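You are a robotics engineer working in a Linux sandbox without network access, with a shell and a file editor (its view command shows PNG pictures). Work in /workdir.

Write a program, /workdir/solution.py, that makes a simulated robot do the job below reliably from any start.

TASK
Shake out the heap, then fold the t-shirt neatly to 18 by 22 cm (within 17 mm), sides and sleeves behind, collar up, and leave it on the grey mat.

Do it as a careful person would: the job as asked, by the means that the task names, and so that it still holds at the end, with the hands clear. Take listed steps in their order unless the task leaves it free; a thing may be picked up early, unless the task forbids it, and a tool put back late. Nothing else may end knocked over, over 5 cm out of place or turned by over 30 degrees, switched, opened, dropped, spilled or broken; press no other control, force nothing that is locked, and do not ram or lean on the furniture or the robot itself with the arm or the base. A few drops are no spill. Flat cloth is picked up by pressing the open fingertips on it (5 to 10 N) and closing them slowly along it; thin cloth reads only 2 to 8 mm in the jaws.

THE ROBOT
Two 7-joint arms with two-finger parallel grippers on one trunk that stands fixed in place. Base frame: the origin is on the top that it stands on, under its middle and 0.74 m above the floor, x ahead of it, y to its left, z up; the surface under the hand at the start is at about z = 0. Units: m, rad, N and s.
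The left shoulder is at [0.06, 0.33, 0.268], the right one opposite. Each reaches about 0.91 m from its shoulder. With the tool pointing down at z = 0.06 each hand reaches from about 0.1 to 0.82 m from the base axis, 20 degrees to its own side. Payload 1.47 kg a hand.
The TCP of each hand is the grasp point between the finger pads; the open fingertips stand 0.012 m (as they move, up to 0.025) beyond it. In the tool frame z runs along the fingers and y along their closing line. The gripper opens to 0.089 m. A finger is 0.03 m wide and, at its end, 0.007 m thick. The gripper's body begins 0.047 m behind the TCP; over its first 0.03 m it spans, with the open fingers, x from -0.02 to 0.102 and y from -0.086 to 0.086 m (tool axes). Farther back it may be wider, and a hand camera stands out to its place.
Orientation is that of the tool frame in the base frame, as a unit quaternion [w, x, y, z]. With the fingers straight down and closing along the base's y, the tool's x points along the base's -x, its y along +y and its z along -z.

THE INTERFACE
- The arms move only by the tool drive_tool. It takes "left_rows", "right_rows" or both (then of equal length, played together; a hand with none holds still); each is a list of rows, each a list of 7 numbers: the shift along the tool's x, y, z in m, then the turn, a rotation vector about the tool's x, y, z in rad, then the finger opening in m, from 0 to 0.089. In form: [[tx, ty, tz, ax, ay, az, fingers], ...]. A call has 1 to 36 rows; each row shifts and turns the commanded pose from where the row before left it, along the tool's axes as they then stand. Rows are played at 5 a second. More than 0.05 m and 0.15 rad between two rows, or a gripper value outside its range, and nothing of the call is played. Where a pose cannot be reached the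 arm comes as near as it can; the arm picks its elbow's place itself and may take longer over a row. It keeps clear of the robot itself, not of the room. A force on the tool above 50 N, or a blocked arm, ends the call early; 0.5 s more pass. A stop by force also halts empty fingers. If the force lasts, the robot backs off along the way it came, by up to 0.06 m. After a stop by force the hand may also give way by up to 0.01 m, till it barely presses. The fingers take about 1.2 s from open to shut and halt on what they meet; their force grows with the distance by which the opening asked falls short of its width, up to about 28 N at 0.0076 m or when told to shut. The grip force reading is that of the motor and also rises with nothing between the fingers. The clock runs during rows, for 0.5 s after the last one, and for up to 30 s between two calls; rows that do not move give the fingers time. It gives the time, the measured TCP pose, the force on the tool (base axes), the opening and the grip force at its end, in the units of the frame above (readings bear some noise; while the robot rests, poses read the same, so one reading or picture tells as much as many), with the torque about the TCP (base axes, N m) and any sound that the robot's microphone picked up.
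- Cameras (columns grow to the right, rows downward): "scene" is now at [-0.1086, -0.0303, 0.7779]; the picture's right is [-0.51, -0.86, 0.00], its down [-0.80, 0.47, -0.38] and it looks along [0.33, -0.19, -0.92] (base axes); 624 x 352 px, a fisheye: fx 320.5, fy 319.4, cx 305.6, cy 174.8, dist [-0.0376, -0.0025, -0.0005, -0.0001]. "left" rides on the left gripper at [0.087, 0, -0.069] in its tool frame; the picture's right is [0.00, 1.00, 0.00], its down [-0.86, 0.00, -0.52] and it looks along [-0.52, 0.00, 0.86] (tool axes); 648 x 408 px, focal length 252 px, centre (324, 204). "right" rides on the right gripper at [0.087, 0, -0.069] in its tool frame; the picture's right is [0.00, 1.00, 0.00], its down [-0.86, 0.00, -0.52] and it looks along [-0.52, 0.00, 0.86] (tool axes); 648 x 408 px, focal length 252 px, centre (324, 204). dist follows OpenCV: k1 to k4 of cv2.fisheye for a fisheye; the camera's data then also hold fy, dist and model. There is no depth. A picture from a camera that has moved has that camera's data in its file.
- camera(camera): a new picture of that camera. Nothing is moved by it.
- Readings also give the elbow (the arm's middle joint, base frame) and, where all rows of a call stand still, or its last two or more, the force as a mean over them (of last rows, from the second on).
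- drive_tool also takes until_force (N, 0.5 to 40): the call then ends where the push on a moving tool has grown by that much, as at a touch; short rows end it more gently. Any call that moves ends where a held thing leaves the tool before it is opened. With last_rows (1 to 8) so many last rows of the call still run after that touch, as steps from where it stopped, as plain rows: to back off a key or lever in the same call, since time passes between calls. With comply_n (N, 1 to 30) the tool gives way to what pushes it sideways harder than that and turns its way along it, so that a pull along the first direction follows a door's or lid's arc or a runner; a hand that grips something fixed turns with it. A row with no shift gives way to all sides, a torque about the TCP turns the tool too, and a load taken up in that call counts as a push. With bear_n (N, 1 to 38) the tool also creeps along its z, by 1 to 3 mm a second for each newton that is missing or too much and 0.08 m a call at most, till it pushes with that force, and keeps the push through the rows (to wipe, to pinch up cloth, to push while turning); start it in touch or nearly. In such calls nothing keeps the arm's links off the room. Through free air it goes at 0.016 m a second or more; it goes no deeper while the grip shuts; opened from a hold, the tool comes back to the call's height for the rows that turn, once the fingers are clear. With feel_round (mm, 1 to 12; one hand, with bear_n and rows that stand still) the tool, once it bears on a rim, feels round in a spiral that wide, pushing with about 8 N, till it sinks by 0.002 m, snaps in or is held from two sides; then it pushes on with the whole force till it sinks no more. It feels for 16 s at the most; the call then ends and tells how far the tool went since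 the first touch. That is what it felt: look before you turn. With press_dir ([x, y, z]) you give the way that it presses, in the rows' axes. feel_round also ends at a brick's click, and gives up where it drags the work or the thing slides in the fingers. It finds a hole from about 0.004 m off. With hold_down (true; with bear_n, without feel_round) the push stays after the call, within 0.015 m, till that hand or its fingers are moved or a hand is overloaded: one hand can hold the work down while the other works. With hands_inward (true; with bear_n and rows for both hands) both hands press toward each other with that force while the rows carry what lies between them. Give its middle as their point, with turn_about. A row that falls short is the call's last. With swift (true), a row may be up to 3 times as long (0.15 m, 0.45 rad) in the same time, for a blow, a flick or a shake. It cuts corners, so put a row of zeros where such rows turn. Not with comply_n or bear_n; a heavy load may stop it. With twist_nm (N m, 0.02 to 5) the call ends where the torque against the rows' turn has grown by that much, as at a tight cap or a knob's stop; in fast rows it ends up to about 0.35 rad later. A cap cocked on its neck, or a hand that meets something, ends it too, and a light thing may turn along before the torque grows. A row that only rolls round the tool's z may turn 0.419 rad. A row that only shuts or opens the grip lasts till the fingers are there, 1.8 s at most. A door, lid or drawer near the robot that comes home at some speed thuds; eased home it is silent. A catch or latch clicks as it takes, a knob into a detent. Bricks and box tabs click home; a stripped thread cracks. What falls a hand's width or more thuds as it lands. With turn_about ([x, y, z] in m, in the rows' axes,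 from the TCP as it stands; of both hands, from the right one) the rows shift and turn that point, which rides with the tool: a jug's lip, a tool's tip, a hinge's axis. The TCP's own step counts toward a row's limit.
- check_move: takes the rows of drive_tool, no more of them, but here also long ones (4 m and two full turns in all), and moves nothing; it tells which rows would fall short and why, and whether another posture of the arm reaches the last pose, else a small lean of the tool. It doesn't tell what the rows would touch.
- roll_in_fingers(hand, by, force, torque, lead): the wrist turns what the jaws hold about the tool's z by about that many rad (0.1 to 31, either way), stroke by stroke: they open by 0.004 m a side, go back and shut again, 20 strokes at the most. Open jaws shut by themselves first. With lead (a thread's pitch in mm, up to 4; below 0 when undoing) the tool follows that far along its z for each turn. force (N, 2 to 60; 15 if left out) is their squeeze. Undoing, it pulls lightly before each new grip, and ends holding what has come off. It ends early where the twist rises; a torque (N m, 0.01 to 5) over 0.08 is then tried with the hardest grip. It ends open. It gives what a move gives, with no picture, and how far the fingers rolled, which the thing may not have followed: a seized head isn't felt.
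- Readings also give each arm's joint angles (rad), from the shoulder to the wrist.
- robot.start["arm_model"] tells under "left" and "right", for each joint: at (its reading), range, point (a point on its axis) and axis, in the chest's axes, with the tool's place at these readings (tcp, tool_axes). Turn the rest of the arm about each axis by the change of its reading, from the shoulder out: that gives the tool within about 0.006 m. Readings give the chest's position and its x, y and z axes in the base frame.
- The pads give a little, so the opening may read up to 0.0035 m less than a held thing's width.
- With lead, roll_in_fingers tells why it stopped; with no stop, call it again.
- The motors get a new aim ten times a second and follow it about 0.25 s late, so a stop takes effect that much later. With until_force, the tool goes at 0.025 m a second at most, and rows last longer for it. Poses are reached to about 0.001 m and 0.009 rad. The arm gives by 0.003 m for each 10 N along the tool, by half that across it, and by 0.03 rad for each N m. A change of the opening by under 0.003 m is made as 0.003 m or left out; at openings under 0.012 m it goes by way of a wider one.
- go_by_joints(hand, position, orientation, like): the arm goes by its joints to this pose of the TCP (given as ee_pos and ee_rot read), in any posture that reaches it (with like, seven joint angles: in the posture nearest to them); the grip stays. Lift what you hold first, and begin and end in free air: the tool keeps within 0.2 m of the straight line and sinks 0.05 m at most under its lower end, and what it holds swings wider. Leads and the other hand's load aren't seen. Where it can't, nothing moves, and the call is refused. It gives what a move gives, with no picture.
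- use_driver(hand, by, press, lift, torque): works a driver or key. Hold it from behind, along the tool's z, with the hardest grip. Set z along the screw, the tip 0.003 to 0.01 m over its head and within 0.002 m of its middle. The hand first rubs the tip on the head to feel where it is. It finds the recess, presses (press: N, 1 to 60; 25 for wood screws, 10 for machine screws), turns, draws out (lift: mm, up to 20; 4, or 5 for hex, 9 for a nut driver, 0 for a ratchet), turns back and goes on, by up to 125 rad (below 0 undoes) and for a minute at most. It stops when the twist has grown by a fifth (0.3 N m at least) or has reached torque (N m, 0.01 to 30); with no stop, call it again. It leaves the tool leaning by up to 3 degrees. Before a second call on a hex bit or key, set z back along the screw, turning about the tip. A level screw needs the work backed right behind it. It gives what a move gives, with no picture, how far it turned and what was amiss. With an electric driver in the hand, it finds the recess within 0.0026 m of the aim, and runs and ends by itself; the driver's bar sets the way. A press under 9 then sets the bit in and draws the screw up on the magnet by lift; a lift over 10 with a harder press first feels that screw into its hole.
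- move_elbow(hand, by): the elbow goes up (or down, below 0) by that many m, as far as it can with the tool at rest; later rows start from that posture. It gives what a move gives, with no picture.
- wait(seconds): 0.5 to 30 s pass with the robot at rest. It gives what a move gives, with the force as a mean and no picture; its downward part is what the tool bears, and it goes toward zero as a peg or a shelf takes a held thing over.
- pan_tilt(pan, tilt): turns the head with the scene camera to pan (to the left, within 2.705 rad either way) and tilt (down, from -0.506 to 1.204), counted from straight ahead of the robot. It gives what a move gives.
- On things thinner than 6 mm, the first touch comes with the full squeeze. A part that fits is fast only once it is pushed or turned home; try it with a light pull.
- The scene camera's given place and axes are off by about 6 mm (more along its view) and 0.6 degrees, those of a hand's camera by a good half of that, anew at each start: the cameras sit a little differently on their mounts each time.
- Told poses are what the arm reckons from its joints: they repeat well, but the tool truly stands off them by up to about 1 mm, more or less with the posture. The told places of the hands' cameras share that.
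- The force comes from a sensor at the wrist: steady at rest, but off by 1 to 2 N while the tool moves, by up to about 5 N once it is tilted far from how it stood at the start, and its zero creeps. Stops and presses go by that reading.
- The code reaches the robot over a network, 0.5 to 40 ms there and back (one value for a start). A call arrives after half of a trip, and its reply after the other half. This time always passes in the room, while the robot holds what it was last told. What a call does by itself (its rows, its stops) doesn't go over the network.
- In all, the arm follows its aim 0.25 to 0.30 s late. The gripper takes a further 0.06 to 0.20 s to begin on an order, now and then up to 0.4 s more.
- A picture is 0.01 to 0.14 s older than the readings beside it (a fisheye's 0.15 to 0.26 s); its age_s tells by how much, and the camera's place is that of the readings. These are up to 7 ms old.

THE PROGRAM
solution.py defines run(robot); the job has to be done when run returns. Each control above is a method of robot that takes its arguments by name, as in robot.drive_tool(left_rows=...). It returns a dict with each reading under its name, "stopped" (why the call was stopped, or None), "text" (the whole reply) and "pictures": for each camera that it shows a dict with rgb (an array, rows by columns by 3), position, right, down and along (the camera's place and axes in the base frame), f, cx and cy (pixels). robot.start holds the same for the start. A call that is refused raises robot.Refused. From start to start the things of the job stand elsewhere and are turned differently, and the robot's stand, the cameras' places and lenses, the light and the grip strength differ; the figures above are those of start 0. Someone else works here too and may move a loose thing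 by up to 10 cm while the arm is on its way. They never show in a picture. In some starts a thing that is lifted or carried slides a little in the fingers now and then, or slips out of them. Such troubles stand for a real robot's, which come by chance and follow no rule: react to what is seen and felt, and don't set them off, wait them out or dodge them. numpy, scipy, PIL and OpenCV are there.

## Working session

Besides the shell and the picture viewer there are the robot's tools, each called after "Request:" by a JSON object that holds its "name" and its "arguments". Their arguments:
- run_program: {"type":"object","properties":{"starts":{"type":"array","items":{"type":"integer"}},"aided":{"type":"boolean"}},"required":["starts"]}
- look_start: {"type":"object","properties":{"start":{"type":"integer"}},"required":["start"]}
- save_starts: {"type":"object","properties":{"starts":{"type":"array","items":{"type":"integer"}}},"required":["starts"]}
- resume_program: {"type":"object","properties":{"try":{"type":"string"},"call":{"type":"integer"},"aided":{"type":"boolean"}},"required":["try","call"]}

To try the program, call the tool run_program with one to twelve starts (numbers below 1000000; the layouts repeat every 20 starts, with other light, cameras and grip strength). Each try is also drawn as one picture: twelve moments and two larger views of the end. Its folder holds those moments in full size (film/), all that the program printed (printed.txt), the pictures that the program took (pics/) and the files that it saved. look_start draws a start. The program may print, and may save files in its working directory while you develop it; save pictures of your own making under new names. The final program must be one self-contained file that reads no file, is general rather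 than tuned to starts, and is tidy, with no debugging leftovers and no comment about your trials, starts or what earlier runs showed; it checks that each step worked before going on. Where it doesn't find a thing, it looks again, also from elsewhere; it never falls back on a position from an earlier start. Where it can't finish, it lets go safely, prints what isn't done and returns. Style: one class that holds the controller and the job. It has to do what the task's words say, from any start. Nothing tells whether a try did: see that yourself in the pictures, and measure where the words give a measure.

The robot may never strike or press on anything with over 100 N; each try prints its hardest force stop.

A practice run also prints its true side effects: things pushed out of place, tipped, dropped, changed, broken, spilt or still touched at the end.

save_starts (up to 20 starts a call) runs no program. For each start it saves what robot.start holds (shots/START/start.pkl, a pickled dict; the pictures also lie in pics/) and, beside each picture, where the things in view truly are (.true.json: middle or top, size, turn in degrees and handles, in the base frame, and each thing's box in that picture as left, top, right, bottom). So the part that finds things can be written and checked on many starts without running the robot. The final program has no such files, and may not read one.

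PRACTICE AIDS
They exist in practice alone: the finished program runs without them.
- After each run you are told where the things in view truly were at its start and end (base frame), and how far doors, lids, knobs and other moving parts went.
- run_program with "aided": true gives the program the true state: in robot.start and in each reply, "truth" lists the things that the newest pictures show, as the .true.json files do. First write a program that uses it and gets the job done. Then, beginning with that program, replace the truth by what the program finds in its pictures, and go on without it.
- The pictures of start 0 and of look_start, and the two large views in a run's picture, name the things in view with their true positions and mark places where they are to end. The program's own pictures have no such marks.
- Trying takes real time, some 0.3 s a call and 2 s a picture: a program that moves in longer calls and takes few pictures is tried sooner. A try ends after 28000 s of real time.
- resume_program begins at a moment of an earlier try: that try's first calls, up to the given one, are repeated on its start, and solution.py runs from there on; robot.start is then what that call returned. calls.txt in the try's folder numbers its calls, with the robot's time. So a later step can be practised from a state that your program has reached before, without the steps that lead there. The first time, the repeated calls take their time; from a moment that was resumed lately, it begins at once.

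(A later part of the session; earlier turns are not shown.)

Request:
{"name": "run_program", "arguments": {"starts": [1,7,11,12,19,21,27,31,32,39,41,47], "aided": true}}

```text
start 1: the program ran to its end; ended at 129 s after 68 calls; force stops 0; side effects: none; picture: runs/005_start1/film.png
truly, at the start (base frame, m): grey mat top [0.195, 0.02, 0.0], turned -90.0 degrees; yellow t-shirt middle [0.336, -0.485, 0.032], its own corners (two of the hem, then the upper outer ends) [[0.345, -0.406, 0.001], [0.339, -0.479, 0.001], [0.228, -0.513, 0.001], [0.421, -0.446, 0.001]], the middle of its top edge [0.295, -0.563, 0.005], 20% lying open
truly, at the end (base frame, m): grey mat top [0.195, 0.02, 0.0], turned -90.0 degrees; yellow t-shirt middle [0.419, -0.057, 0.006], its own corners (two of the hem, then the upper outer ends) [[0.207, 0.105, 0.02], [0.198, -0.207, 0.017], [0.516, -0.286, 0.004], [0.528, 0.162, 0.011]], the middle of its top edge [0.545, -0.066, 0.002], 88% lying open
2.25
   stretch 0.326 4.75
stretched t=113.5 real=1016
    left [0.36  0.102 0.48 ] op 0.0035 gf 22.9 F [-0.2, -4.6, -0.2] q [ 0.201 -0.234  0.354  1.529  0.086  1.829 -1.002]
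    right [ 0.36  -0.224  0.48 ] op 0.0035 gf 23.3 F [0.0, 4.9, -0.7] q [ 1.316 -0.539 -0.583  1.674 -0.298  1.915 -0.873]
     {'name': 'yellow t-shirt', 'centre': [0.357, -0.061, 0.259], 'corners': [[0.38, -0.232, 0.214], [0.393, 0.117, 0.128], [0.332, 0.104, 0.119], [0.324, -0.244, 0.124]], 'top_z': 0.474, 'own_corners': [[0.362, 0.12, 0.463], [0.361, -0.236, 0.46], [0.378, -0.232, 0.123], [0.389, 0.111, 0.13]], 'lies_open': 0.11, 'neck': [0.364, -0.061, 0.066]}
shaken t=116.6 real=1042
    left [0.36  0.089 0.48 ] op 0.0035 gf 23.4 F [-0.3, -0.3, 0.0] q [ 0.194 -0.206  0.396  1.504  0.077  1.829 -0.967]
    right [ 0.36  -0.209  0.48 ] op 0.0035 gf 23.0 F [0.2, 0.0, -0.7] q [ 1.332 -0.515 -0.579  1.665 -0.29   1.904 -0.85 ]
     {'name': 'yellow t-shirt', 'centre': [0.38, -0.062, 0.253], 'corners': [[0.407, -0.248, 0.122], [0.436, 0.102, 0.135], [0.359, 0.107, 0.464], [0.359, -0.223, 0.443]], 'top_z': 0.473, 'own_corners': [[0.361, 0.107, 0.463], [0.361, -0.222, 0.46], [0.429, -0.221, 0.123], [0.44, 0.079, 0.134]], 'lies_open': 0.16, 'neck': [0.38, -0.062, 0.059]}
laid t=120.7 real=1078
    left [0.239 0.096 0.05 ] op 0.0035 gf 23.2 F [-0.2, -1.3, 0.1] q [ 0.389 -0.234  0.59   2.857  0.271  0.497 -0.846]
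    right [ 0.24  -0.215  0.049] op 0.0035 gf 23.1 F [-0.1, 1.6, -0.1] q [ 1.049 -0.646 -0.728  3.101 -0.695  0.675 -0.56 ]
     {'name': 'yellow t-shirt', 'centre': [0.422, -0.059, 0.009], 'corners': [[0.24, -0.228, 0.023], [0.515, -0.285, 0.004], [0.528, 0.177, 0.008], [0.239, 0.114, 0.035]], 'top_z': 0.042, 'own_corners': [[0.241, 0.114, 0.034], [0.241, -0.228, 0.028], [0.515, -0.285, 0.004], [0.528, 0.162, 0.011]], 'lies_open': 0.79, 'neck': [0.545, -0.065, 0.002]}
look t=129.0 real=1102
    left [0.346 0.009 0.322] op 0.0888 gf 0.2 F [-0.4, 0.5, 0.1] q [ 0.115 -0.592  0.595  2.351  0.487  0.922 -0.37 ]
    right [ 0.33  -0.396  0.299] op 0.05 gf 0.1 F [-0.1, 0.3, -0.2] q [ 0.529 -0.848 -0.522  2.417 -0.382  1.504  0.187]
     {'name': 'yellow t-shirt', 'centre': [0.419, -0.057, 0.006], 'corners': [[0.516, -0.286, 0.004], [0.528, 0.177, 0.009], [0.2, 0.103, 0.01], [0.192, -0.204, 0.01]], 'top_z': 0.038, 'own_corners': [[0.207, 0.105, 0.02], [0.198, -0.207, 0.017], [0.516, -0.286, 0.004], [0.528, 0.162, 0.011]], 'lies_open': 0.88, 'neck': [0.545, -0.066, 0.002]}
area 0.131052

start 7: the program ran to its end; ended at 113 s after 56 calls; force stops 0; side effects: none; picture: runs/005_start7/film.png
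truly, at the start (base frame, m): grey mat top [0.195, 0.02, 0.0], turned -90.0 degrees; yellow t-shirt middle [0.333, -0.463, 0.032], its own corners (two of the hem, then the upper outer ends) [[0.347, -0.384, 0.001], [0.337, -0.457, 0.001], [0.224, -0.485, 0.001], [0.42, -0.429, 0.001]], the middle of its top edge [0.289, -0.538, 0.005], 21% lying open
truly, at the end (base frame, m): grey mat top [0.195, 0.02, 0.0], turned -90.0 degrees; yellow t-shirt middle [0.429, -0.065, 0.007], its own corners (two of the hem, then the upper outer ends) [[0.247, -0.228, 0.016], [0.247, 0.081, 0.019], [0.563, 0.125, 0.022], [0.534, -0.283, 0.014]], the middle of its top edge [0.523, -0.061, 0.002], 79% lying open; tea towel middle [0.296, 0.433, 0.017], its own corners [[0.334, 0.561, 0.001], [0.306, 0.468, 0.001], [0.186, 0.341, 0.001], [0.399, 0.377, 0.001]], 30% lying open
311 2.2
   stretch 0.324 4.5
stretched t=96.4 real=832
    left [0.36  0.102 0.48 ] op 0.0022 gf 27.8 F [-0.2, -4.6, -0.4] q [ 0.227 -0.232  0.333  1.531  0.082  1.827 -0.998]
    right [ 0.36  -0.222  0.479] op 0.0033 gf 27.4 F [-0.2, 4.4, -0.5] q [ 1.314 -0.538 -0.576  1.681 -0.3    1.911 -0.871]
     {'name': 'yellow t-shirt', 'centre': [0.358, -0.059, 0.252], 'corners': [[0.326, -0.211, 0.115], [0.384, -0.236, 0.124], [0.388, 0.107, 0.138], [0.317, 0.1, 0.111]], 'top_z': 0.471, 'own_corners': [[0.361, -0.236, 0.452], [0.36, 0.103, 0.458], [0.38, 0.101, 0.116], [0.375, -0.224, 0.122]], 'lies_open': 0.11, 'neck': [0.369, -0.051, 0.052]}
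shaken t=99.4 real=874
    left [0.36  0.089 0.479] op 0.0022 gf 27.5 F [-0.1, -0.2, -0.4] q [ 0.239 -0.199  0.36   1.501  0.068  1.831 -0.96 ]
    right [ 0.36  -0.208  0.48 ] op 0.0033 gf 27.0 F [-0.5, 0.3, -0.5] q [ 1.337 -0.511 -0.579  1.662 -0.288  1.908 -0.85 ]
     {'name': 'yellow t-shirt', 'centre': [0.355, -0.062, 0.245], 'corners': [[0.32, -0.216, 0.106], [0.389, -0.239, 0.123], [0.39, 0.094, 0.12], [0.328, 0.106, 0.099]], 'top_z': 0.471, 'own_corners': [[0.361, -0.222, 0.453], [0.36, 0.09, 0.457], [0.388, 0.084, 0.109], [0.379, -0.229, 0.121]], 'lies_open': 0.12, 'neck': [0.381, -0.062, 0.045]}
laid t=104.1 real=937
    left [0.241 0.094 0.05 ] op 0.0022 gf 27.6 F [0.3, -1.0, 0.1] q [ 0.419 -0.223  0.552  2.854  0.258  0.492 -0.841]
    right [ 0.241 -0.214  0.05 ] op 0.0033 gf 27.3 F [-0.2, 1.1, -0.1] q [ 1.058 -0.644 -0.73   3.098 -0.696  0.675 -0.559]
     {'name': 'yellow t-shirt', 'centre': [0.43, -0.063, 0.009], 'corners': [[0.241, -0.235, 0.026], [0.534, -0.297, 0.005], [0.564, 0.134, 0.017], [0.241, 0.11, 0.024]], 'top_z': 0.041, 'own_corners': [[0.242, -0.228, 0.022], [0.241, 0.095, 0.029], [0.564, 0.124, 0.021], [0.534, -0.283, 0.014]], 'lies_open': 0.77, 'neck': [0.523, -0.061, 0.002]}
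look t=113.1 real=969
    left [0.329 0.396 0.301] op 0.05 gf 0.0 F [0.0, 0.0, 0.0] q [-0.319 -0.712  0.059  2.438  0.038  1.408 -0.281]
    right [ 0.361 -0.111  0.321] op 0.0888 gf 0.0 F [-0.3, -0.1, -0.3] q [ 0.92  -0.717 -0.232  2.513 -0.23   0.925  0.182]
     {'name': 'yellow t-shirt', 'centre': [0.429, -0.065, 0.007], 'corners': [[0.235, -0.23, 0.008], [0.535, -0.297, 0.005], [0.563, 0.134, 0.017], [0.234, 0.095, 0.015]], 'top_z': 0.037, 'own_corners': [[0.247, -0.228, 0.016], [0.247, 0.081, 0.019], [0.563, 0.125, 0.022], [0.534, -0.283, 0.014]], 'lies_open': 0.79, 'neck': [0.523, -0.061, 0.002]}
area 0.122996

start 11: the program ran to its end; ended at 122 s after 66 calls; force stops 1, the hardest at 59 N; side effects: none; picture: runs/005_start11/film.png
truly, at the start (base frame, m): grey mat top [0.195, 0.12, 0.0], turned -90.0 degrees; yellow t-shirt middle [0.312, -0.377, 0.032], its own corners (two of the hem, then the upper outer ends) [[0.32, -0.298, 0.001], [0.315, -0.371, 0.001], [0.205, -0.407, 0.001], [0.396, -0.336, 0.001]], the middle of its top edge [0.273, -0.455, 0.005], 21% lying open
truly, at the end (base frame, m): grey mat top [0.195, 0.12, 0.0], turned -90.0 degrees; yellow t-shirt middle [0.338, -0.066, 0.005], its own corners (two of the hem, then the upper outer ends) [[0.551, -0.212, 0.01], [0.537, 0.1, 0.003], [0.253, 0.168, 0.013], [0.251, -0.311, 0.012]], the middle of its top edge [0.307, -0.079, 0.006], 78% lying open; tea towel middle [0.295, 0.533, 0.017], its own corners [[0.334, 0.661, 0.001], [0.306, 0.568, 0.001], [0.186, 0.441, 0.001], [0.399, 0.477, 0.001]], 30% lying open
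9 -0.0
   stretch 0.43 0.35
   stretch 0.468 3.4
stretched t=105.7 real=855
    left [0.359 0.174 0.479] op 0.004 gf 28.0 F [0.5, -3.3, -0.2] q [ 0.269 -0.344  0.15   1.644  0.051  1.84  -1.152]
    right [ 0.36  -0.294  0.481] op 0.0048 gf 3.3 F [-0.1, 3.5, 0.0] q [-1.269  0.969  2.499  1.642 -0.677  2.239 -0.56 ]
     {'name': 'yellow t-shirt', 'centre': [0.356, -0.077, 0.356], 'corners': [[0.336, -0.332, 0.426], [0.359, -0.331, 0.438], [0.36, 0.187, 0.462], [0.36, 0.187, 0.462]], 'top_z': 0.472, 'own_corners': [[0.35, -0.214, 0.139], [0.341, 0.083, 0.154], [0.361, 0.173, 0.453], [0.351, -0.335, 0.43]], 'lies_open': 0.14, 'neck': [0.379, -0.091, 0.404]}
shaken t=108.6 real=893
    left [0.361 0.16  0.479] op 0.0044 gf 28.1 F [0.3, -0.1, -0.1] q [ 0.264 -0.323  0.182  1.625  0.058  1.836 -1.115]
    right [ 0.36 -0.28  0.48] op 0.0048 gf 3.6 F [-0.2, 0.6, -0.4] q [-1.236  0.956  2.489  1.641 -0.675  2.227 -0.531]
     {'name': 'yellow t-shirt', 'centre': [0.361, -0.077, 0.343], 'corners': [[0.337, -0.318, 0.427], [0.359, -0.319, 0.439], [0.362, 0.173, 0.462], [0.362, 0.173, 0.462]], 'top_z': 0.466, 'own_corners': [[0.388, -0.213, 0.128], [0.385, 0.084, 0.142], [0.362, 0.159, 0.453], [0.351, -0.322, 0.431]], 'lies_open': 0.17, 'neck': [0.377, -0.091, 0.38]}
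laid t=113.9 real=955
    left [0.242 0.167 0.05 ] op 0.0044 gf 27.7 F [0.6, -1.1, 0.2] q [ 0.476 -0.419  0.344  3.032  0.271  0.517 -1.018]
    right [ 0.264 -0.286  0.07 ] op 0.0048 gf 2.8 F [0.0, 1.3, 0.2] q [-2.601  0.756  2.648  3.117 -0.485  0.777 -1.042]
     {'name': 'yellow t-shirt', 'centre': [0.343, -0.075, 0.013], 'corners': [[0.26, -0.325, 0.02], [0.557, -0.212, 0.01], [0.532, 0.1, 0.003], [0.243, 0.18, 0.033]], 'top_z': 0.056, 'own_corners': [[0.557, -0.212, 0.01], [0.532, 0.1, 0.003], [0.244, 0.165, 0.024], [0.268, -0.327, 0.02]], 'lies_open': 0.72, 'neck': [0.304, -0.089, 0.006]}
look t=122.0 real=980
    left [0.33  0.396 0.3  ] op 0.0504 gf 0.0 F [0.5, 0.2, 0.2] q [-0.305 -0.702  0.045  2.435  0.033  1.408 -0.279]
    right [ 0.34  -0.117  0.322] op 0.0888 gf 0.0 F [0.1, -0.3, 0.7] q [-2.03   0.838  2.796  2.55  -0.382  1.     0.314]
     {'name': 'yellow t-shirt', 'centre': [0.338, -0.066, 0.005], 'corners': [[0.238, -0.305, 0.01], [0.551, -0.212, 0.01], [0.537, 0.1, 0.003], [0.232, 0.169, 0.013]], 'top_z': 0.025, 'own_corners': [[0.551, -0.212, 0.01], [0.537, 0.1, 0.003], [0.253, 0.168, 0.013], [0.251, -0.311, 0.012]], 'lies_open': 0.78, 'neck': [0.307, -0.079, 0.006]}
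area 0.112908

start 12: the program ran to its end; ended at 119 s after 64 calls; force stops 0; side effects: none; picture: runs/005_start12/film.png
truly, at the start (base frame, m): grey mat top [0.195, 0.12, 0.0], turned -90.0 degrees; yellow t-shirt middle [0.339, -0.371, 0.032], its own corners (two of the hem, then the upper outer ends) [[0.337, -0.291, 0.001], [0.342, -0.364, 0.001], [0.237, -0.414, 0.001], [0.417, -0.319, 0.001]], the middle of its top edge [0.311, -0.453, 0.005], 20% lying open
truly, at the end (base frame, m): grey mat top [0.195, 0.12, 0.0], turned -90.0 degrees; yellow t-shirt middle [0.318, -0.031, 0.007], its own corners (two of the hem, then the upper outer ends) [[0.346, -0.081, 0.002], [0.21, -0.276, 0.005], [0.509, -0.166, 0.013], [0.229, 0.202, 0.002]], the middle of its top edge [0.442, 0.084, 0.002], 67% lying open
3 0.1
   stretch 0.533 -0.15
   stretch 0.574 0.35
stretched t=101.9 real=687
    left [0.357 0.226 0.482] op 0.0 gf 22.6 F [-0.1, -0.5, 0.2] q [ 0.194 -0.414  0.093  1.696  0.038  1.852 -1.283]
    right [ 0.363 -0.347  0.479] op 0.0 gf 22.8 F [0.0, 0.2, 0.4] q [ 2.068 -1.176 -0.52   1.588 -0.85   2.491 -0.45 ]
     {'name': 'yellow t-shirt', 'centre': [0.318, -0.031, 0.008], 'corners': [[0.504, -0.177, 0.004], [0.416, 0.132, 0.009], [0.221, 0.208, 0.018], [0.2, -0.275, 0.01]], 'top_z': 0.034, 'own_corners': [[0.346, -0.081, 0.002], [0.21, -0.276, 0.005], [0.509, -0.166, 0.013], [0.229, 0.202, 0.002]], 'lies_open': 0.67, 'neck': [0.442, 0.084, 0.002]}
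shaken t=104.9 real=694
    left [0.36  0.212 0.48 ] op 0.0 gf 22.7 F [-0.8, -0.1, 0.7] q [ 0.213 -0.386  0.11   1.677  0.04   1.852 -1.241]
    right [ 0.36  -0.332  0.48 ] op 0.0 gf 22.8 F [-0.2, 0.1, 0.4] q [ 2.094 -1.168 -0.52   1.599 -0.833  2.477 -0.415]
     {'name': 'yellow t-shirt', 'centre': [0.318, -0.031, 0.008], 'corners': [[0.504, -0.177, 0.004], [0.416, 0.132, 0.009], [0.221, 0.208, 0.018], [0.2, -0.275, 0.01]], 'top_z': 0.034, 'own_corners': [[0.346, -0.081, 0.002], [0.21, -0.276, 0.005], [0.509, -0.166, 0.013], [0.229, 0.202, 0.002]], 'lies_open': 0.67, 'neck': [0.442, 0.084, 0.002]}
laid t=109.8 real=707
    left [0.24  0.218 0.05 ] op 0.0 gf 22.5 F [0.0, -0.3, 0.4] q [ 0.417 -0.579  0.22   3.138  0.225  0.583 -1.155]
    right [ 0.242 -0.34   0.05 ] op 0.0 gf 22.7 F [0.3, 0.2, 0.4] q [ 0.785 -1.665 -1.395  3.124 -1.398  1.667 -0.799]
     {'name': 'yellow t-shirt', 'centre': [0.318, -0.031, 0.007], 'corners': [[0.504, -0.177, 0.004], [0.416, 0.132, 0.009], [0.221, 0.207, 0.018], [0.199, -0.275, 0.009]], 'top_z': 0.034, 'own_corners': [[0.346, -0.081, 0.002], [0.21, -0.276, 0.005], [0.509, -0.166, 0.013], [0.229, 0.202, 0.002]], 'lies_open': 0.67, 'neck': [0.442, 0.084, 0.002]}
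look t=119.2 real=726
    left [0.301 0.034 0.32 ] op 0.0888 gf 0.0 F [-0.1, -0.4, 0.4] q [ 0.176 -0.794  0.539  2.471  0.56   1.019 -0.443]
    right [ 0.329 -0.396  0.301] op 0.05 gf 0.1 F [-0.1, -0.2, 0.2] q [ 0.92  -1.063 -0.693  2.382 -0.599  1.682  0.461]
     {'name': 'yellow t-shirt', 'centre': [0.318, -0.031, 0.007], 'corners': [[0.504, -0.177, 0.004], [0.416, 0.132, 0.009], [0.221, 0.207, 0.017], [0.2, -0.275, 0.009]], 'top_z': 0.034, 'own_corners': [[0.346, -0.081, 0.002], [0.21, -0.276, 0.005], [0.509, -0.166, 0.013], [0.229, 0.202, 0.002]], 'lies_open': 0.67, 'neck': [0.442, 0.084, 0.002]}
area 0.100212

start 19: the program ran to its end; ended at 120 s after 57 calls; force stops 0; side effects: none; picture: runs/005_start19/film.png
truly, at the start (base frame, m): grey mat top [0.195, 0.02, 0.0], turned -90.0 degrees; yellow t-shirt middle [0.349, -0.516, 0.032], its own corners (two of the hem, then the upper outer ends) [[0.365, -0.438, 0.001], [0.353, -0.51, 0.001], [0.239, -0.535, 0.001], [0.437, -0.484, 0.001]], the middle of its top edge [0.303, -0.59, 0.005], 21% lying open
truly, at the end (base frame, m): grey mat top [0.195, 0.02, 0.0], turned -90.0 degrees; yellow t-shirt middle [0.35, 0.016, 0.009], its own corners (two of the hem, then the upper outer ends) [[0.497, -0.165, 0.002], [0.224, -0.209, 0.02], [0.348, 0.068, 0.032], [0.497, 0.072, 0.001]], the middle of its top edge [0.351, 0.179, 0.002], 67% lying open
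.249 -0.25
   stretch 0.287 2.3
   stretch 0.299 5.25
stretched t=103.7 real=928
    left [0.359 0.089 0.481] op 0.004 gf 27.4 F [0.5, -5.0, 0.0] q [ 0.204 -0.215  0.38   1.51   0.086  1.824 -0.974]
    right [ 0.361 -0.21   0.479] op 0.004 gf 6.1 F [0.0, 5.5, -0.2] q [ 1.658 -0.649 -0.696  1.655 -0.436  1.976 -0.684]
     {'name': 'yellow t-shirt', 'centre': [0.357, 0.029, 0.333], 'corners': [[0.362, -0.223, 0.46], [0.436, 0.17, 0.366], [0.302, 0.172, 0.188], [0.362, -0.223, 0.46]], 'top_z': 0.474, 'own_corners': [[0.357, -0.154, 0.185], [0.362, -0.223, 0.46], [0.387, 0.087, 0.349], [0.311, 0.131, 0.114]], 'lies_open': 0.13, 'neck': [0.409, 0.15, 0.322]}
shaken t=106.9 real=974
    left [0.361 0.077 0.48 ] op 0.004 gf 27.9 F [-0.3, 0.2, -0.3] q [ 0.209 -0.171  0.417  1.47   0.063  1.834 -0.93 ]
    right [ 0.36  -0.196  0.48 ] op 0.004 gf 6.2 F [0.5, 0.1, -0.1] q [ 1.684 -0.614 -0.712  1.634 -0.421  1.97  -0.667]
     {'name': 'yellow t-shirt', 'centre': [0.399, 0.025, 0.333], 'corners': [[0.431, -0.165, 0.241], [0.495, 0.105, 0.161], [0.373, 0.166, 0.376], [0.361, -0.208, 0.462]], 'top_z': 0.475, 'own_corners': [[0.425, -0.157, 0.18], [0.361, -0.208, 0.462], [0.422, 0.081, 0.36], [0.453, 0.121, 0.123]], 'lies_open': 0.24, 'neck': [0.43, 0.126, 0.333]}
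laid t=111.6 real=1026
    left [0.239 0.081 0.051] op 0.004 gf 27.6 F [0.3, -0.7, -0.3] q [ 0.372 -0.194  0.625  2.819  0.244  0.496 -0.801]
    right [ 0.241 -0.202  0.05 ] op 0.004 gf 6.0 F [0.6, 0.6, 0.1] q [ 1.332 -0.73  -1.     3.046 -0.918  0.787 -0.358]
     {'name': 'yellow t-shirt', 'centre': [0.351, 0.019, 0.011], 'corners': [[0.242, -0.213, 0.031], [0.501, -0.163, 0.011], [0.528, 0.113, 0.004], [0.255, 0.192, 0.013]], 'top_z': 0.044, 'own_corners': [[0.495, -0.164, 0.002], [0.242, -0.213, 0.031], [0.348, 0.071, 0.034], [0.497, 0.072, 0.001]], 'lies_open': 0.63, 'neck': [0.351, 0.179, 0.002]}
look t=120.1 real=1067
    left [0.311 0.053 0.32 ] op 0.0888 gf 0.0 F [0.2, 0.5, 0.6] q [ 0.183 -0.805  0.496  2.496  0.515  1.009 -0.408]
    right [ 0.329 -0.397  0.3  ] op 0.05 gf 0.1 F [0.1, 0.1, 0.1] q [ 0.73  -0.951 -0.627  2.4   -0.494  1.585  0.319]
     {'name': 'yellow t-shirt', 'centre': [0.35, 0.016, 0.009], 'corners': [[0.504, -0.164, 0.01], [0.528, 0.113, 0.005], [0.256, 0.191, 0.015], [0.214, -0.208, 0.02]], 'top_z': 0.041, 'own_corners': [[0.497, -0.165, 0.002], [0.224, -0.209, 0.02], [0.348, 0.068, 0.032], [0.497, 0.072, 0.001]], 'lies_open': 0.67, 'neck': [0.351, 0.179, 0.002]}
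area 0.106

start 21: the program ran to its end; ended at 103 s after 56 calls; force stops 0; side effects: none; picture: runs/005_start21/film.png
truly, at the start (base frame, m): grey mat top [0.195, 0.02, 0.0], turned -90.0 degrees; yellow t-shirt middle [0.336, -0.485, 0.032], its own corners (two of the hem, then the upper outer ends) [[0.345, -0.406, 0.001], [0.339, -0.479, 0.001], [0.228, -0.513, 0.001], [0.421, -0.446, 0.001]], the middle of its top edge [0.296, -0.562, 0.005], 20% lying open
truly, at the end (base frame, m): grey mat top [0.195, 0.02, 0.0], turned -90.0 degrees; yellow t-shirt middle [0.381, -0.003, 0.011], its own corners (two of the hem, then the upper outer ends) [[0.457, -0.184, 0.002], [0.251, -0.211, 0.012], [0.354, 0.029, 0.025], [0.528, 0.109, 0.001]], the middle of its top edge [0.434, 0.093, 0.014], 62% lying open
   stretch 0.284 2.0
   stretch 0.297 4.15
stretched t=87.0 real=755
    left [0.36  0.089 0.479] op 0.0019 gf 22.4 F [-0.1, -4.1, -0.2] q [ 0.227 -0.211  0.36   1.515  0.086  1.819 -0.969]
    right [ 0.36  -0.209  0.48 ] op 0.0035 gf 21.9 F [1.4, 4.2, -0.1] q [ 1.578 -0.609 -0.674  1.655 -0.393  1.953 -0.726]
     {'name': 'yellow t-shirt', 'centre': [0.359, 0.002, 0.304], 'corners': [[0.36, -0.224, 0.447], [0.36, -0.224, 0.447], [0.409, 0.145, 0.347], [0.302, 0.11, 0.11]], 'top_z': 0.466, 'own_corners': [[0.325, -0.18, 0.191], [0.36, -0.224, 0.447], [0.39, 0.024, 0.361], [0.307, 0.113, 0.104]], 'lies_open': 0.16, 'neck': [0.357, 0.107, 0.255]}
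shaken t=90.2 real=810
    left [0.36  0.075 0.48 ] op 0.0019 gf 21.8 F [-0.3, -0.3, -0.5] q [ 0.244 -0.168  0.393  1.47   0.059  1.833 -0.923]
    right [ 0.361 -0.195  0.48 ] op 0.0035 gf 21.8 F [-0.1, 0.4, -0.3] q [ 1.607 -0.578 -0.688  1.641 -0.384  1.944 -0.71 ]
     {'name': 'yellow t-shirt', 'centre': [0.401, 0.0, 0.304], 'corners': [[0.424, -0.192, 0.222], [0.475, 0.079, 0.184], [0.377, 0.136, 0.369], [0.361, -0.211, 0.447]], 'top_z': 0.466, 'own_corners': [[0.403, -0.178, 0.177], [0.361, -0.211, 0.447], [0.423, 0.038, 0.356], [0.433, 0.114, 0.111]], 'lies_open': 0.24, 'neck': [0.403, 0.085, 0.262]}
laid t=94.9 real=873
    left [0.24  0.082 0.051] op 0.0019 gf 21.5 F [0.0, -1.2, 0.0] q [ 0.394 -0.192  0.595  2.822  0.232  0.49  -0.796]
    right [ 0.242 -0.202  0.05 ] op 0.0035 gf 21.9 F [0.3, 1.3, 0.1] q [ 1.237 -0.665 -0.888  3.06  -0.81   0.717 -0.431]
     {'name': 'yellow t-shirt', 'centre': [0.381, -0.002, 0.012], 'corners': [[0.242, -0.218, 0.016], [0.49, -0.192, 0.004], [0.549, 0.098, 0.017], [0.246, 0.108, 0.027]], 'top_z': 0.052, 'own_corners': [[0.457, -0.184, 0.002], [0.242, -0.218, 0.016], [0.348, 0.029, 0.027], [0.528, 0.109, 0.001]], 'lies_open': 0.6, 'neck': [0.434, 0.093, 0.014]}
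look t=103.4 real=917
    left [0.349 0.017 0.322] op 0.089 gf 0.1 F [0.0, 0.2, -0.6] q [ 0.169 -0.59   0.541  2.368  0.442  0.908 -0.344]
    right [ 0.33  -0.394  0.301] op 0.0506 gf 0.1 F [0.1, 0.4, 0.2] q [ 0.656 -0.906 -0.579  2.407 -0.452  1.553  0.279]
     {'name': 'yellow t-shirt', 'centre': [0.381, -0.003, 0.011], 'corners': [[0.49, -0.192, 0.003], [0.549, 0.098, 0.017], [0.246, 0.1, 0.02], [0.226, -0.205, 0.009]], 'top_z': 0.048, 'own_corners': [[0.457, -0.184, 0.002], [0.251, -0.211, 0.012], [0.354, 0.029, 0.025], [0.528, 0.109, 0.001]], 'lies_open': 0.62, 'neck': [0.434, 0.093, 0.014]}
area 0.095052

start 27: the program ran to its end; ended at 108 s after 64 calls; force stops 0; side effects: none; picture: runs/005_start27/film.png
truly, at the start (base frame, m): grey mat top [0.195, 0.02, 0.0], turned -90.0 degrees; yellow t-shirt middle [0.333, -0.462, 0.032], its own corners (two of the hem, then the upper outer ends) [[0.347, -0.384, 0.001], [0.337, -0.457, 0.001], [0.224, -0.484, 0.001], [0.421, -0.428, 0.001]], the middle of its top edge [0.289, -0.538, 0.005], 21% lying open
truly, at the end (base frame, m): grey mat top [0.195, 0.02, 0.0], turned -90.0 degrees; yellow t-shirt middle [0.319, -0.049, 0.006], its own corners (two of the hem, then the upper outer ends) [[0.355, -0.084, 0.002], [0.219, -0.314, 0.004], [0.527, -0.165, 0.008], [0.215, 0.186, 0.013]], the middle of its top edge [0.444, 0.075, 0.002], 71% lying open; tea towel middle [0.295, 0.433, 0.017], its own corners [[0.334, 0.561, 0.001], [0.306, 0.468, 0.001], [0.186, 0.341, 0.001], [0.399, 0.377, 0.001]], 30% lying open
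5
   stretch 0.557 -0.1
   stretch 0.596 -0.0
stretched t=93.5 real=676
    left [0.36  0.237 0.481] op 0.0 gf 20.9 F [0.2, 0.3, 0.0] q [ 0.143 -0.414  0.103  1.696  0.04   1.855 -1.319]
    right [ 0.36  -0.359  0.48 ] op 0.0 gf 22.2 F [0.2, 0.3, -0.1] q [ 1.873 -1.1   -0.578  1.616 -0.78   2.377 -0.609]
     {'name': 'yellow t-shirt', 'centre': [0.319, -0.049, 0.006], 'corners': [[0.219, -0.314, 0.004], [0.526, -0.176, 0.007], [0.419, 0.122, 0.011], [0.209, 0.192, 0.006]], 'top_z': 0.024, 'own_corners': [[0.355, -0.084, 0.002], [0.219, -0.314, 0.004], [0.527, -0.165, 0.008], [0.215, 0.186, 0.013]], 'lies_open': 0.71, 'neck': [0.444, 0.075, 0.002]}
shaken t=96.6 real=682
    left [0.36  0.223 0.48 ] op 0.0 gf 22.3 F [0.1, 0.2, 0.2] q [ 0.157 -0.405  0.12   1.693  0.054  1.85  -1.288]
    right [ 0.36  -0.343  0.48 ] op 0.0 gf 22.5 F [0.5, -0.3, 0.5] q [ 1.892 -1.079 -0.588  1.623 -0.764  2.358 -0.583]
     {'name': 'yellow t-shirt', 'centre': [0.319, -0.049, 0.006], 'corners': [[0.219, -0.314, 0.004], [0.526, -0.176, 0.007], [0.419, 0.122, 0.011], [0.209, 0.192, 0.006]], 'top_z': 0.024, 'own_corners': [[0.355, -0.084, 0.002], [0.219, -0.314, 0.004], [0.527, -0.165, 0.008], [0.215, 0.186, 0.013]], 'lies_open': 0.71, 'neck': [0.444, 0.075, 0.002]}
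laid t=100.8 real=690
    left [0.24  0.233 0.05 ] op 0.0 gf 21.5 F [-0.1, 0.3, 0.1] q [ 0.365 -0.627  0.229  3.164  0.236  0.602 -1.213]
    right [ 0.239 -0.35   0.049] op 0.0 gf 23.1 F [0.1, 0.1, 0.1] q [ 0.723 -1.696 -1.403  3.129 -1.405  1.7   -0.866]
     {'name': 'yellow t-shirt', 'centre': [0.319, -0.049, 0.006], 'corners': [[0.219, -0.314, 0.004], [0.526, -0.176, 0.007], [0.419, 0.122, 0.011], [0.209, 0.192, 0.006]], 'top_z': 0.024, 'own_corners': [[0.355, -0.084, 0.002], [0.219, -0.314, 0.004], [0.527, -0.165, 0.008], [0.215, 0.186, 0.013]], 'lies_open': 0.71, 'neck': [0.444, 0.075, 0.002]}
look t=108.2 real=702
    left [0.331 0.394 0.299] op 0.0499 gf 0.1 F [0.3, 0.2, 0.1] q [-0.391 -0.707  0.113  2.436  0.075  1.405 -0.323]
    right [ 0.324 -0.098  0.323] op 0.0888 gf 0.1 F [0.1, 0.0, 0.1] q [ 1.377 -0.902 -0.468  2.538 -0.548  1.072  0.456]
     {'name': 'yellow t-shirt', 'centre': [0.319, -0.049, 0.006], 'corners': [[0.219, -0.314, 0.004], [0.526, -0.176, 0.007], [0.419, 0.122, 0.011], [0.209, 0.192, 0.006]], 'top_z': 0.024, 'own_corners': [[0.355, -0.084, 0.002], [0.219, -0.314, 0.004], [0.527, -0.165, 0.008], [0.215, 0.186, 0.013]], 'lies_open': 0.71, 'neck': [0.444, 0.075, 0.002]}
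area 0.107308

start 31: the program ran to its end; ended at 116 s after 57 calls; force stops 0; side effects: none; picture: runs/005_start31/film.png
truly, at the start (base frame, m): grey mat top [0.195, 0.12, 0.0], turned -90.0 degrees; yellow t-shirt middle [0.312, -0.377, 0.032], its own corners (two of the hem, then the upper outer ends) [[0.32, -0.298, 0.001], [0.315, -0.371, 0.001], [0.205, -0.407, 0.001], [0.396, -0.336, 0.001]], the middle of its top edge [0.273, -0.455, 0.005], 21% lying open
truly, at the end (base frame, m): grey mat top [0.195, 0.12, 0.0], turned -90.0 degrees; yellow t-shirt middle [0.322, -0.052, 0.006], its own corners (two of the hem, then the upper outer ends) [[0.514, 0.1, 0.002], [0.528, -0.212, 0.002], [0.233, -0.296, 0.02], [0.233, 0.182, 0.011]], the middle of its top edge [0.31, -0.052, 0.006], 71% lying open; tea towel middle [0.295, 0.533, 0.017], its own corners [[0.334, 0.661, 0.001], [0.306, 0.568, 0.001], [0.186, 0.441, 0.001], [0.399, 0.477, 0.001]], 30% lying open
tretch 0.494 1.75
   stretch 0.508 3.2
stretched t=100.9 real=868
    left [0.36  0.194 0.48 ] op 0.0033 gf 28.4 F [-0.3, -3.2, -0.4] q [ 0.419 -0.368  0.002  1.669  0.007  1.84  -1.15 ]
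    right [ 0.361 -0.313  0.48 ] op 0.0033 gf 27.9 F [0.5, 3.2, -0.1] q [ 0.691 -0.511 -0.38   1.73  -0.192  1.887  1.862]
     {'name': 'yellow t-shirt', 'centre': [0.358, -0.058, 0.371], 'corners': [[0.361, -0.328, 0.467], [0.361, -0.328, 0.467], [0.36, 0.202, 0.463], [0.36, 0.202, 0.463]], 'top_z': 0.478, 'own_corners': [[0.36, 0.082, 0.175], [0.339, -0.208, 0.153], [0.361, -0.318, 0.467], [0.36, 0.186, 0.463]], 'lies_open': 0.18, 'neck': [0.407, -0.058, 0.418]}
shaken t=104.0 real=908
    left [0.36  0.179 0.48 ] op 0.0033 gf 27.4 F [-0.2, -0.6, -0.5] q [ 0.435 -0.346  0.023  1.649  0.005  1.84  -1.114]
    right [ 0.36 -0.3   0.48] op 0.0033 gf 28.0 F [0.2, 0.7, -0.1] q [ 0.716 -0.506 -0.368  1.726 -0.185  1.885  1.906]
     {'name': 'yellow t-shirt', 'centre': [0.381, -0.057, 0.359], 'corners': [[0.361, -0.314, 0.467], [0.361, -0.314, 0.467], [0.36, 0.187, 0.464], [0.36, 0.187, 0.464]], 'top_z': 0.478, 'own_corners': [[0.446, 0.083, 0.174], [0.463, -0.196, 0.159], [0.361, -0.304, 0.468], [0.36, 0.171, 0.463]], 'lies_open': 0.24, 'neck': [0.421, -0.058, 0.4]}
laid t=108.4 real=957
    left [0.239 0.186 0.05 ] op 0.0033 gf 28.4 F [-0.3, -1.2, -0.2] q [ 0.569 -0.473  0.155  3.079  0.136  0.536 -0.983]
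    right [ 0.239 -0.306  0.05 ] op 0.0033 gf 28.1 F [0.3, 1.3, 0.1] q [ 0.78  -1.159 -1.119  3.161 -1.122  1.154  2.368]
     {'name': 'yellow t-shirt', 'centre': [0.324, -0.057, 0.012], 'corners': [[0.239, -0.321, 0.037], [0.533, -0.211, 0.002], [0.512, 0.1, 0.002], [0.239, 0.194, 0.034]], 'top_z': 0.049, 'own_corners': [[0.512, 0.1, 0.002], [0.533, -0.211, 0.002], [0.24, -0.311, 0.038], [0.239, 0.178, 0.034]], 'lies_open': 0.68, 'neck': [0.309, -0.058, 0.006]}
look t=116.2 real=983
    left [0.329 0.396 0.299] op 0.0501 gf 0.0 F [-0.2, 0.0, -0.1] q [-0.182 -0.702 -0.044  2.436 -0.028  1.408 -0.209]
    right [ 0.324 -0.102  0.322] op 0.0888 gf 0.1 F [-0.1, 0.2, 0.0] q [ 1.951 -1.248 -0.698  2.48  -0.97   1.477  0.805]
     {'name': 'yellow t-shirt', 'centre': [0.322, -0.052, 0.006], 'corners': [[0.228, -0.304, 0.017], [0.528, -0.212, 0.002], [0.514, 0.1, 0.002], [0.226, 0.195, 0.01]], 'top_z': 0.026, 'own_corners': [[0.514, 0.1, 0.002], [0.528, -0.212, 0.002], [0.233, -0.296, 0.02], [0.233, 0.182, 0.011]], 'lies_open': 0.71, 'neck': [0.31, -0.052, 0.006]}
area 0.106704

start 32: the program ran to its end; ended at 117 s after 59 calls; force stops 0; side effects: none; picture: runs/005_start32/film.png
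truly, at the start (base frame, m): grey mat top [0.195, 0.12, 0.0], turned -90.0 degrees; yellow t-shirt middle [0.339, -0.371, 0.032], its own corners (two of the hem, then the upper outer ends) [[0.337, -0.291, 0.001], [0.342, -0.364, 0.001], [0.237, -0.414, 0.001], [0.417, -0.319, 0.001]], the middle of its top edge [0.311, -0.453, 0.005], 20% lying open
truly, at the end (base frame, m): grey mat top [0.195, 0.12, 0.0], turned -90.0 degrees; yellow t-shirt middle [0.344, -0.026, 0.01], its own corners (two of the hem, then the upper outer ends) [[0.325, -0.205, 0.004], [0.413, -0.219, 0.009], [0.487, -0.068, 0.01], [0.315, 0.12, 0.036]], the middle of its top edge [0.341, 0.132, 0.002], 63% lying open
 0.443 1.85
   stretch 0.456 3.25
stretched t=102.6 real=952
    left [0.361 0.168 0.48 ] op 0.0027 gf 12.6 F [-0.1, -3.2, -0.2] q [ 0.309 -0.33   0.133  1.63   0.044  1.84  -1.129]
    right [ 0.359 -0.288  0.48 ] op 0.0024 gf 16.8 F [-0.1, 3.3, -0.8] q [-2.136  0.56   2.642  1.717 -0.271  1.915  2.054]
     {'name': 'yellow t-shirt', 'centre': [0.359, -0.036, 0.353], 'corners': [[0.36, -0.288, 0.454], [0.36, -0.288, 0.454], [0.36, 0.183, 0.447], [0.308, 0.141, 0.387]], 'top_z': 0.475, 'own_corners': [[0.369, -0.214, 0.366], [0.379, -0.223, 0.3], [0.312, -0.109, 0.249], [0.391, 0.129, 0.387]], 'lies_open': 0.25, 'neck': [0.325, 0.117, 0.34]}
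shaken t=105.5 real=981
    left [0.36  0.153 0.48 ] op 0.0027 gf 12.2 F [0.1, -0.6, -0.2] q [ 0.325 -0.307  0.15   1.611  0.047  1.84  -1.086]
    right [ 0.361 -0.273  0.48 ] op 0.0024 gf 17.3 F [0.0, 0.5, -0.7] q [-2.143  0.534  2.665  1.71  -0.251  1.904  2.068]
     {'name': 'yellow t-shirt', 'centre': [0.394, -0.03, 0.342], 'corners': [[0.361, -0.273, 0.455], [0.526, -0.161, 0.237], [0.412, 0.129, 0.39], [0.334, 0.142, 0.369]], 'top_z': 0.476, 'own_corners': [[0.399, -0.217, 0.361], [0.443, -0.218, 0.32], [0.427, -0.073, 0.187], [0.406, 0.13, 0.387]], 'lies_open': 0.31, 'neck': [0.362, 0.125, 0.325]}
laid t=109.5 real=1016
    left [0.242 0.16  0.05 ] op 0.0027 gf 13.0 F [0.4, -1.2, 0.1] q [ 0.517 -0.398  0.312  3.019  0.232  0.511 -0.965]
    right [ 0.271 -0.28   0.077] op 0.0024 gf 17.1 F [-0.2, 1.2, -0.5] q [-2.477  0.766  2.539  3.077 -0.569  0.819  2.185]
     {'name': 'yellow t-shirt', 'centre': [0.347, -0.028, 0.015], 'corners': [[0.271, -0.279, 0.051], [0.491, -0.187, 0.008], [0.393, 0.126, 0.002], [0.242, 0.175, 0.018]], 'top_z': 0.072, 'own_corners': [[0.339, -0.213, 0.004], [0.416, -0.221, 0.007], [0.487, -0.068, 0.01], [0.311, 0.126, 0.037]], 'lies_open': 0.58, 'neck': [0.338, 0.13, 0.002]}
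look t=117.2 real=1043
    left [0.305 0.017 0.32 ] op 0.0888 gf 0.0 F [0.2, -0.2, 0.1] q [ 0.272 -0.7    0.506  2.443  0.471  0.951 -0.37 ]
    right [ 0.33  -0.396  0.299] op 0.05 gf 0.1 F [0.0, 0.1, -0.8] q [-2.073  1.168  2.407  2.363 -0.677  1.775  0.569]
     {'name': 'yellow t-shirt', 'centre': [0.344, -0.026, 0.01], 'corners': [[0.245, -0.256, 0.042], [0.49, -0.187, 0.007], [0.414, 0.11, 0.012], [0.23, 0.162, 0.031]], 'top_z': 0.044, 'own_corners': [[0.325, -0.205, 0.004], [0.413, -0.219, 0.009], [0.487, -0.068, 0.01], [0.315, 0.12, 0.036]], 'lies_open': 0.63, 'neck': [0.341, 0.132, 0.002]}
area 0.098908

start 39: the program ran to its end; ended at 129 s after 68 calls; force stops 0; side effects: none; picture: runs/005_start39/film.png
truly, at the start (base frame, m): grey mat top [0.195, 0.02, 0.0], turned -90.0 degrees; yellow t-shirt middle [0.349, -0.516, 0.032], its own corners (two of the hem, then the upper outer ends) [[0.365, -0.438, 0.001], [0.353, -0.51, 0.001], [0.239, -0.535, 0.001], [0.437, -0.484, 0.001]], the middle of its top edge [0.303, -0.59, 0.005], 21% lying open
truly, at the end (base frame, m): grey mat top [0.195, 0.02, 0.0], turned -90.0 degrees; yellow t-shirt middle [0.428, -0.057, 0.007], its own corners (two of the hem, then the upper outer ends) [[0.241, 0.101, 0.014], [0.25, -0.216, 0.022], [0.552, -0.206, 0.037], [0.546, 0.085, 0.02]], the middle of its top edge [0.543, -0.058, 0.002], 77% lying open
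stretch 0.318 1.0
   stretch 0.329 2.75
stretched t=113.7 real=1011
    left [0.36  0.104 0.479] op 0.004 gf 9.9 F [0.6, -2.3, -0.5] q [ 0.209 -0.241  0.342  1.541  0.084  1.824 -1.009]
    right [ 0.36  -0.225  0.479] op 0.0029 gf 6.1 F [-0.2, 3.2, -0.4] q [ 1.042 -0.473 -0.442  1.691 -0.208  1.876 -0.995]
     {'name': 'yellow t-shirt', 'centre': [0.357, -0.058, 0.253], 'corners': [[0.337, -0.238, 0.118], [0.385, -0.241, 0.123], [0.38, 0.121, 0.13], [0.313, 0.101, 0.115]], 'top_z': 0.473, 'own_corners': [[0.361, 0.115, 0.455], [0.36, -0.234, 0.459], [0.373, -0.235, 0.115], [0.366, 0.115, 0.131]], 'lies_open': 0.13, 'neck': [0.351, -0.06, 0.063]}
shaken t=116.6 real=1034
    left [0.36  0.091 0.48 ] op 0.004 gf 9.1 F [0.6, 0.0, -0.2] q [ 0.199 -0.204  0.386  1.501  0.08   1.836 -0.974]
    right [ 0.36  -0.211  0.48 ] op 0.0029 gf 6.2 F [0.0, 0.1, -0.4] q [ 1.026 -0.436 -0.419  1.67  -0.182  1.873 -0.979]
     {'name': 'yellow t-shirt', 'centre': [0.355, -0.059, 0.247], 'corners': [[0.328, -0.243, 0.104], [0.383, -0.221, 0.114], [0.392, 0.094, 0.128], [0.312, 0.105, 0.114]], 'top_z': 0.474, 'own_corners': [[0.361, 0.102, 0.456], [0.36, -0.219, 0.46], [0.37, -0.223, 0.106], [0.377, 0.095, 0.129]], 'lies_open': 0.13, 'neck': [0.366, -0.057, 0.056]}
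laid t=120.5 real=1059
    left [0.241 0.097 0.05 ] op 0.004 gf 9.2 F [0.6, -0.1, -0.1] q [ 0.393 -0.232  0.579  2.859  0.26   0.492 -0.838]
    right [ 0.241 -0.216  0.05 ] op 0.0029 gf 6.1 F [0.1, 0.5, 0.0] q [ 0.848 -0.586 -0.449  3.122 -0.443  0.602 -0.733]
     {'name': 'yellow t-shirt', 'centre': [0.429, -0.057, 0.009], 'corners': [[0.241, -0.227, 0.024], [0.573, -0.24, 0.012], [0.564, 0.131, 0.009], [0.24, 0.108, 0.029]], 'top_z': 0.043, 'own_corners': [[0.242, 0.108, 0.027], [0.241, -0.225, 0.03], [0.552, -0.205, 0.037], [0.547, 0.085, 0.02]], 'lies_open': 0.75, 'neck': [0.543, -0.058, 0.002]}
look t=129.1 real=1078
    left [0.361 0.002 0.322] op 0.0888 gf 0.0 F [0.1, 0.2, 0.7] q [ 0.11  -0.531  0.604  2.318  0.45   0.883 -0.342]
    right [ 0.33  -0.395  0.3  ] op 0.0501 gf 0.0 F [0.0, 0.2, -0.3] q [ 0.309 -0.777 -0.384  2.428 -0.265  1.452  0.059]
     {'name': 'yellow t-shirt', 'centre': [0.428, -0.057, 0.007], 'corners': [[0.238, -0.227, 0.013], [0.574, -0.24, 0.012], [0.563, 0.131, 0.01], [0.229, 0.101, 0.016]], 'top_z': 0.041, 'own_corners': [[0.241, 0.101, 0.014], [0.25, -0.216, 0.022], [0.552, -0.206, 0.037], [0.546, 0.085, 0.02]], 'lies_open': 0.77, 'neck': [0.543, -0.058, 0.002]}
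area 0.118324

start 41: the program ran to its end; ended at 132 s after 67 calls; force stops 0; side effects: none; picture: runs/005_start41/film.png
truly, at the start (base frame, m): grey mat top [0.195, 0.02, 0.0], turned -90.0 degrees; yellow t-shirt middle [0.336, -0.485, 0.032], its own corners (two of the hem, then the upper outer ends) [[0.345, -0.406, 0.001], [0.339, -0.479, 0.001], [0.228, -0.513, 0.001], [0.421, -0.446, 0.001]], the middle of its top edge [0.295, -0.563, 0.005], 20% lying open
truly, at the end (base frame, m): grey mat top [0.195, 0.02, 0.0], turned -90.0 degrees; yellow t-shirt middle [0.427, -0.056, 0.006], its own corners (two of the hem, then the upper outer ends) [[0.206, 0.094, 0.018], [0.206, -0.217, 0.014], [0.542, -0.207, 0.032], [0.547, 0.18, 0.006]], the middle of its top edge [0.525, -0.06, 0.002], 84% lying open
 1.7
   stretch 0.319 4.35
stretched t=117.2 real=1060
    left [0.36 0.1  0.48] op 0.0035 gf 27.3 F [0.2, -4.5, -0.3] q [ 0.223 -0.23   0.34   1.531  0.082  1.824 -0.991]
    right [ 0.362 -0.22   0.48 ] op 0.0045 gf 28.5 F [-0.1, 4.2, 0.5] q [ 1.309 -0.52  -0.583  1.665 -0.286  1.911 -0.881]
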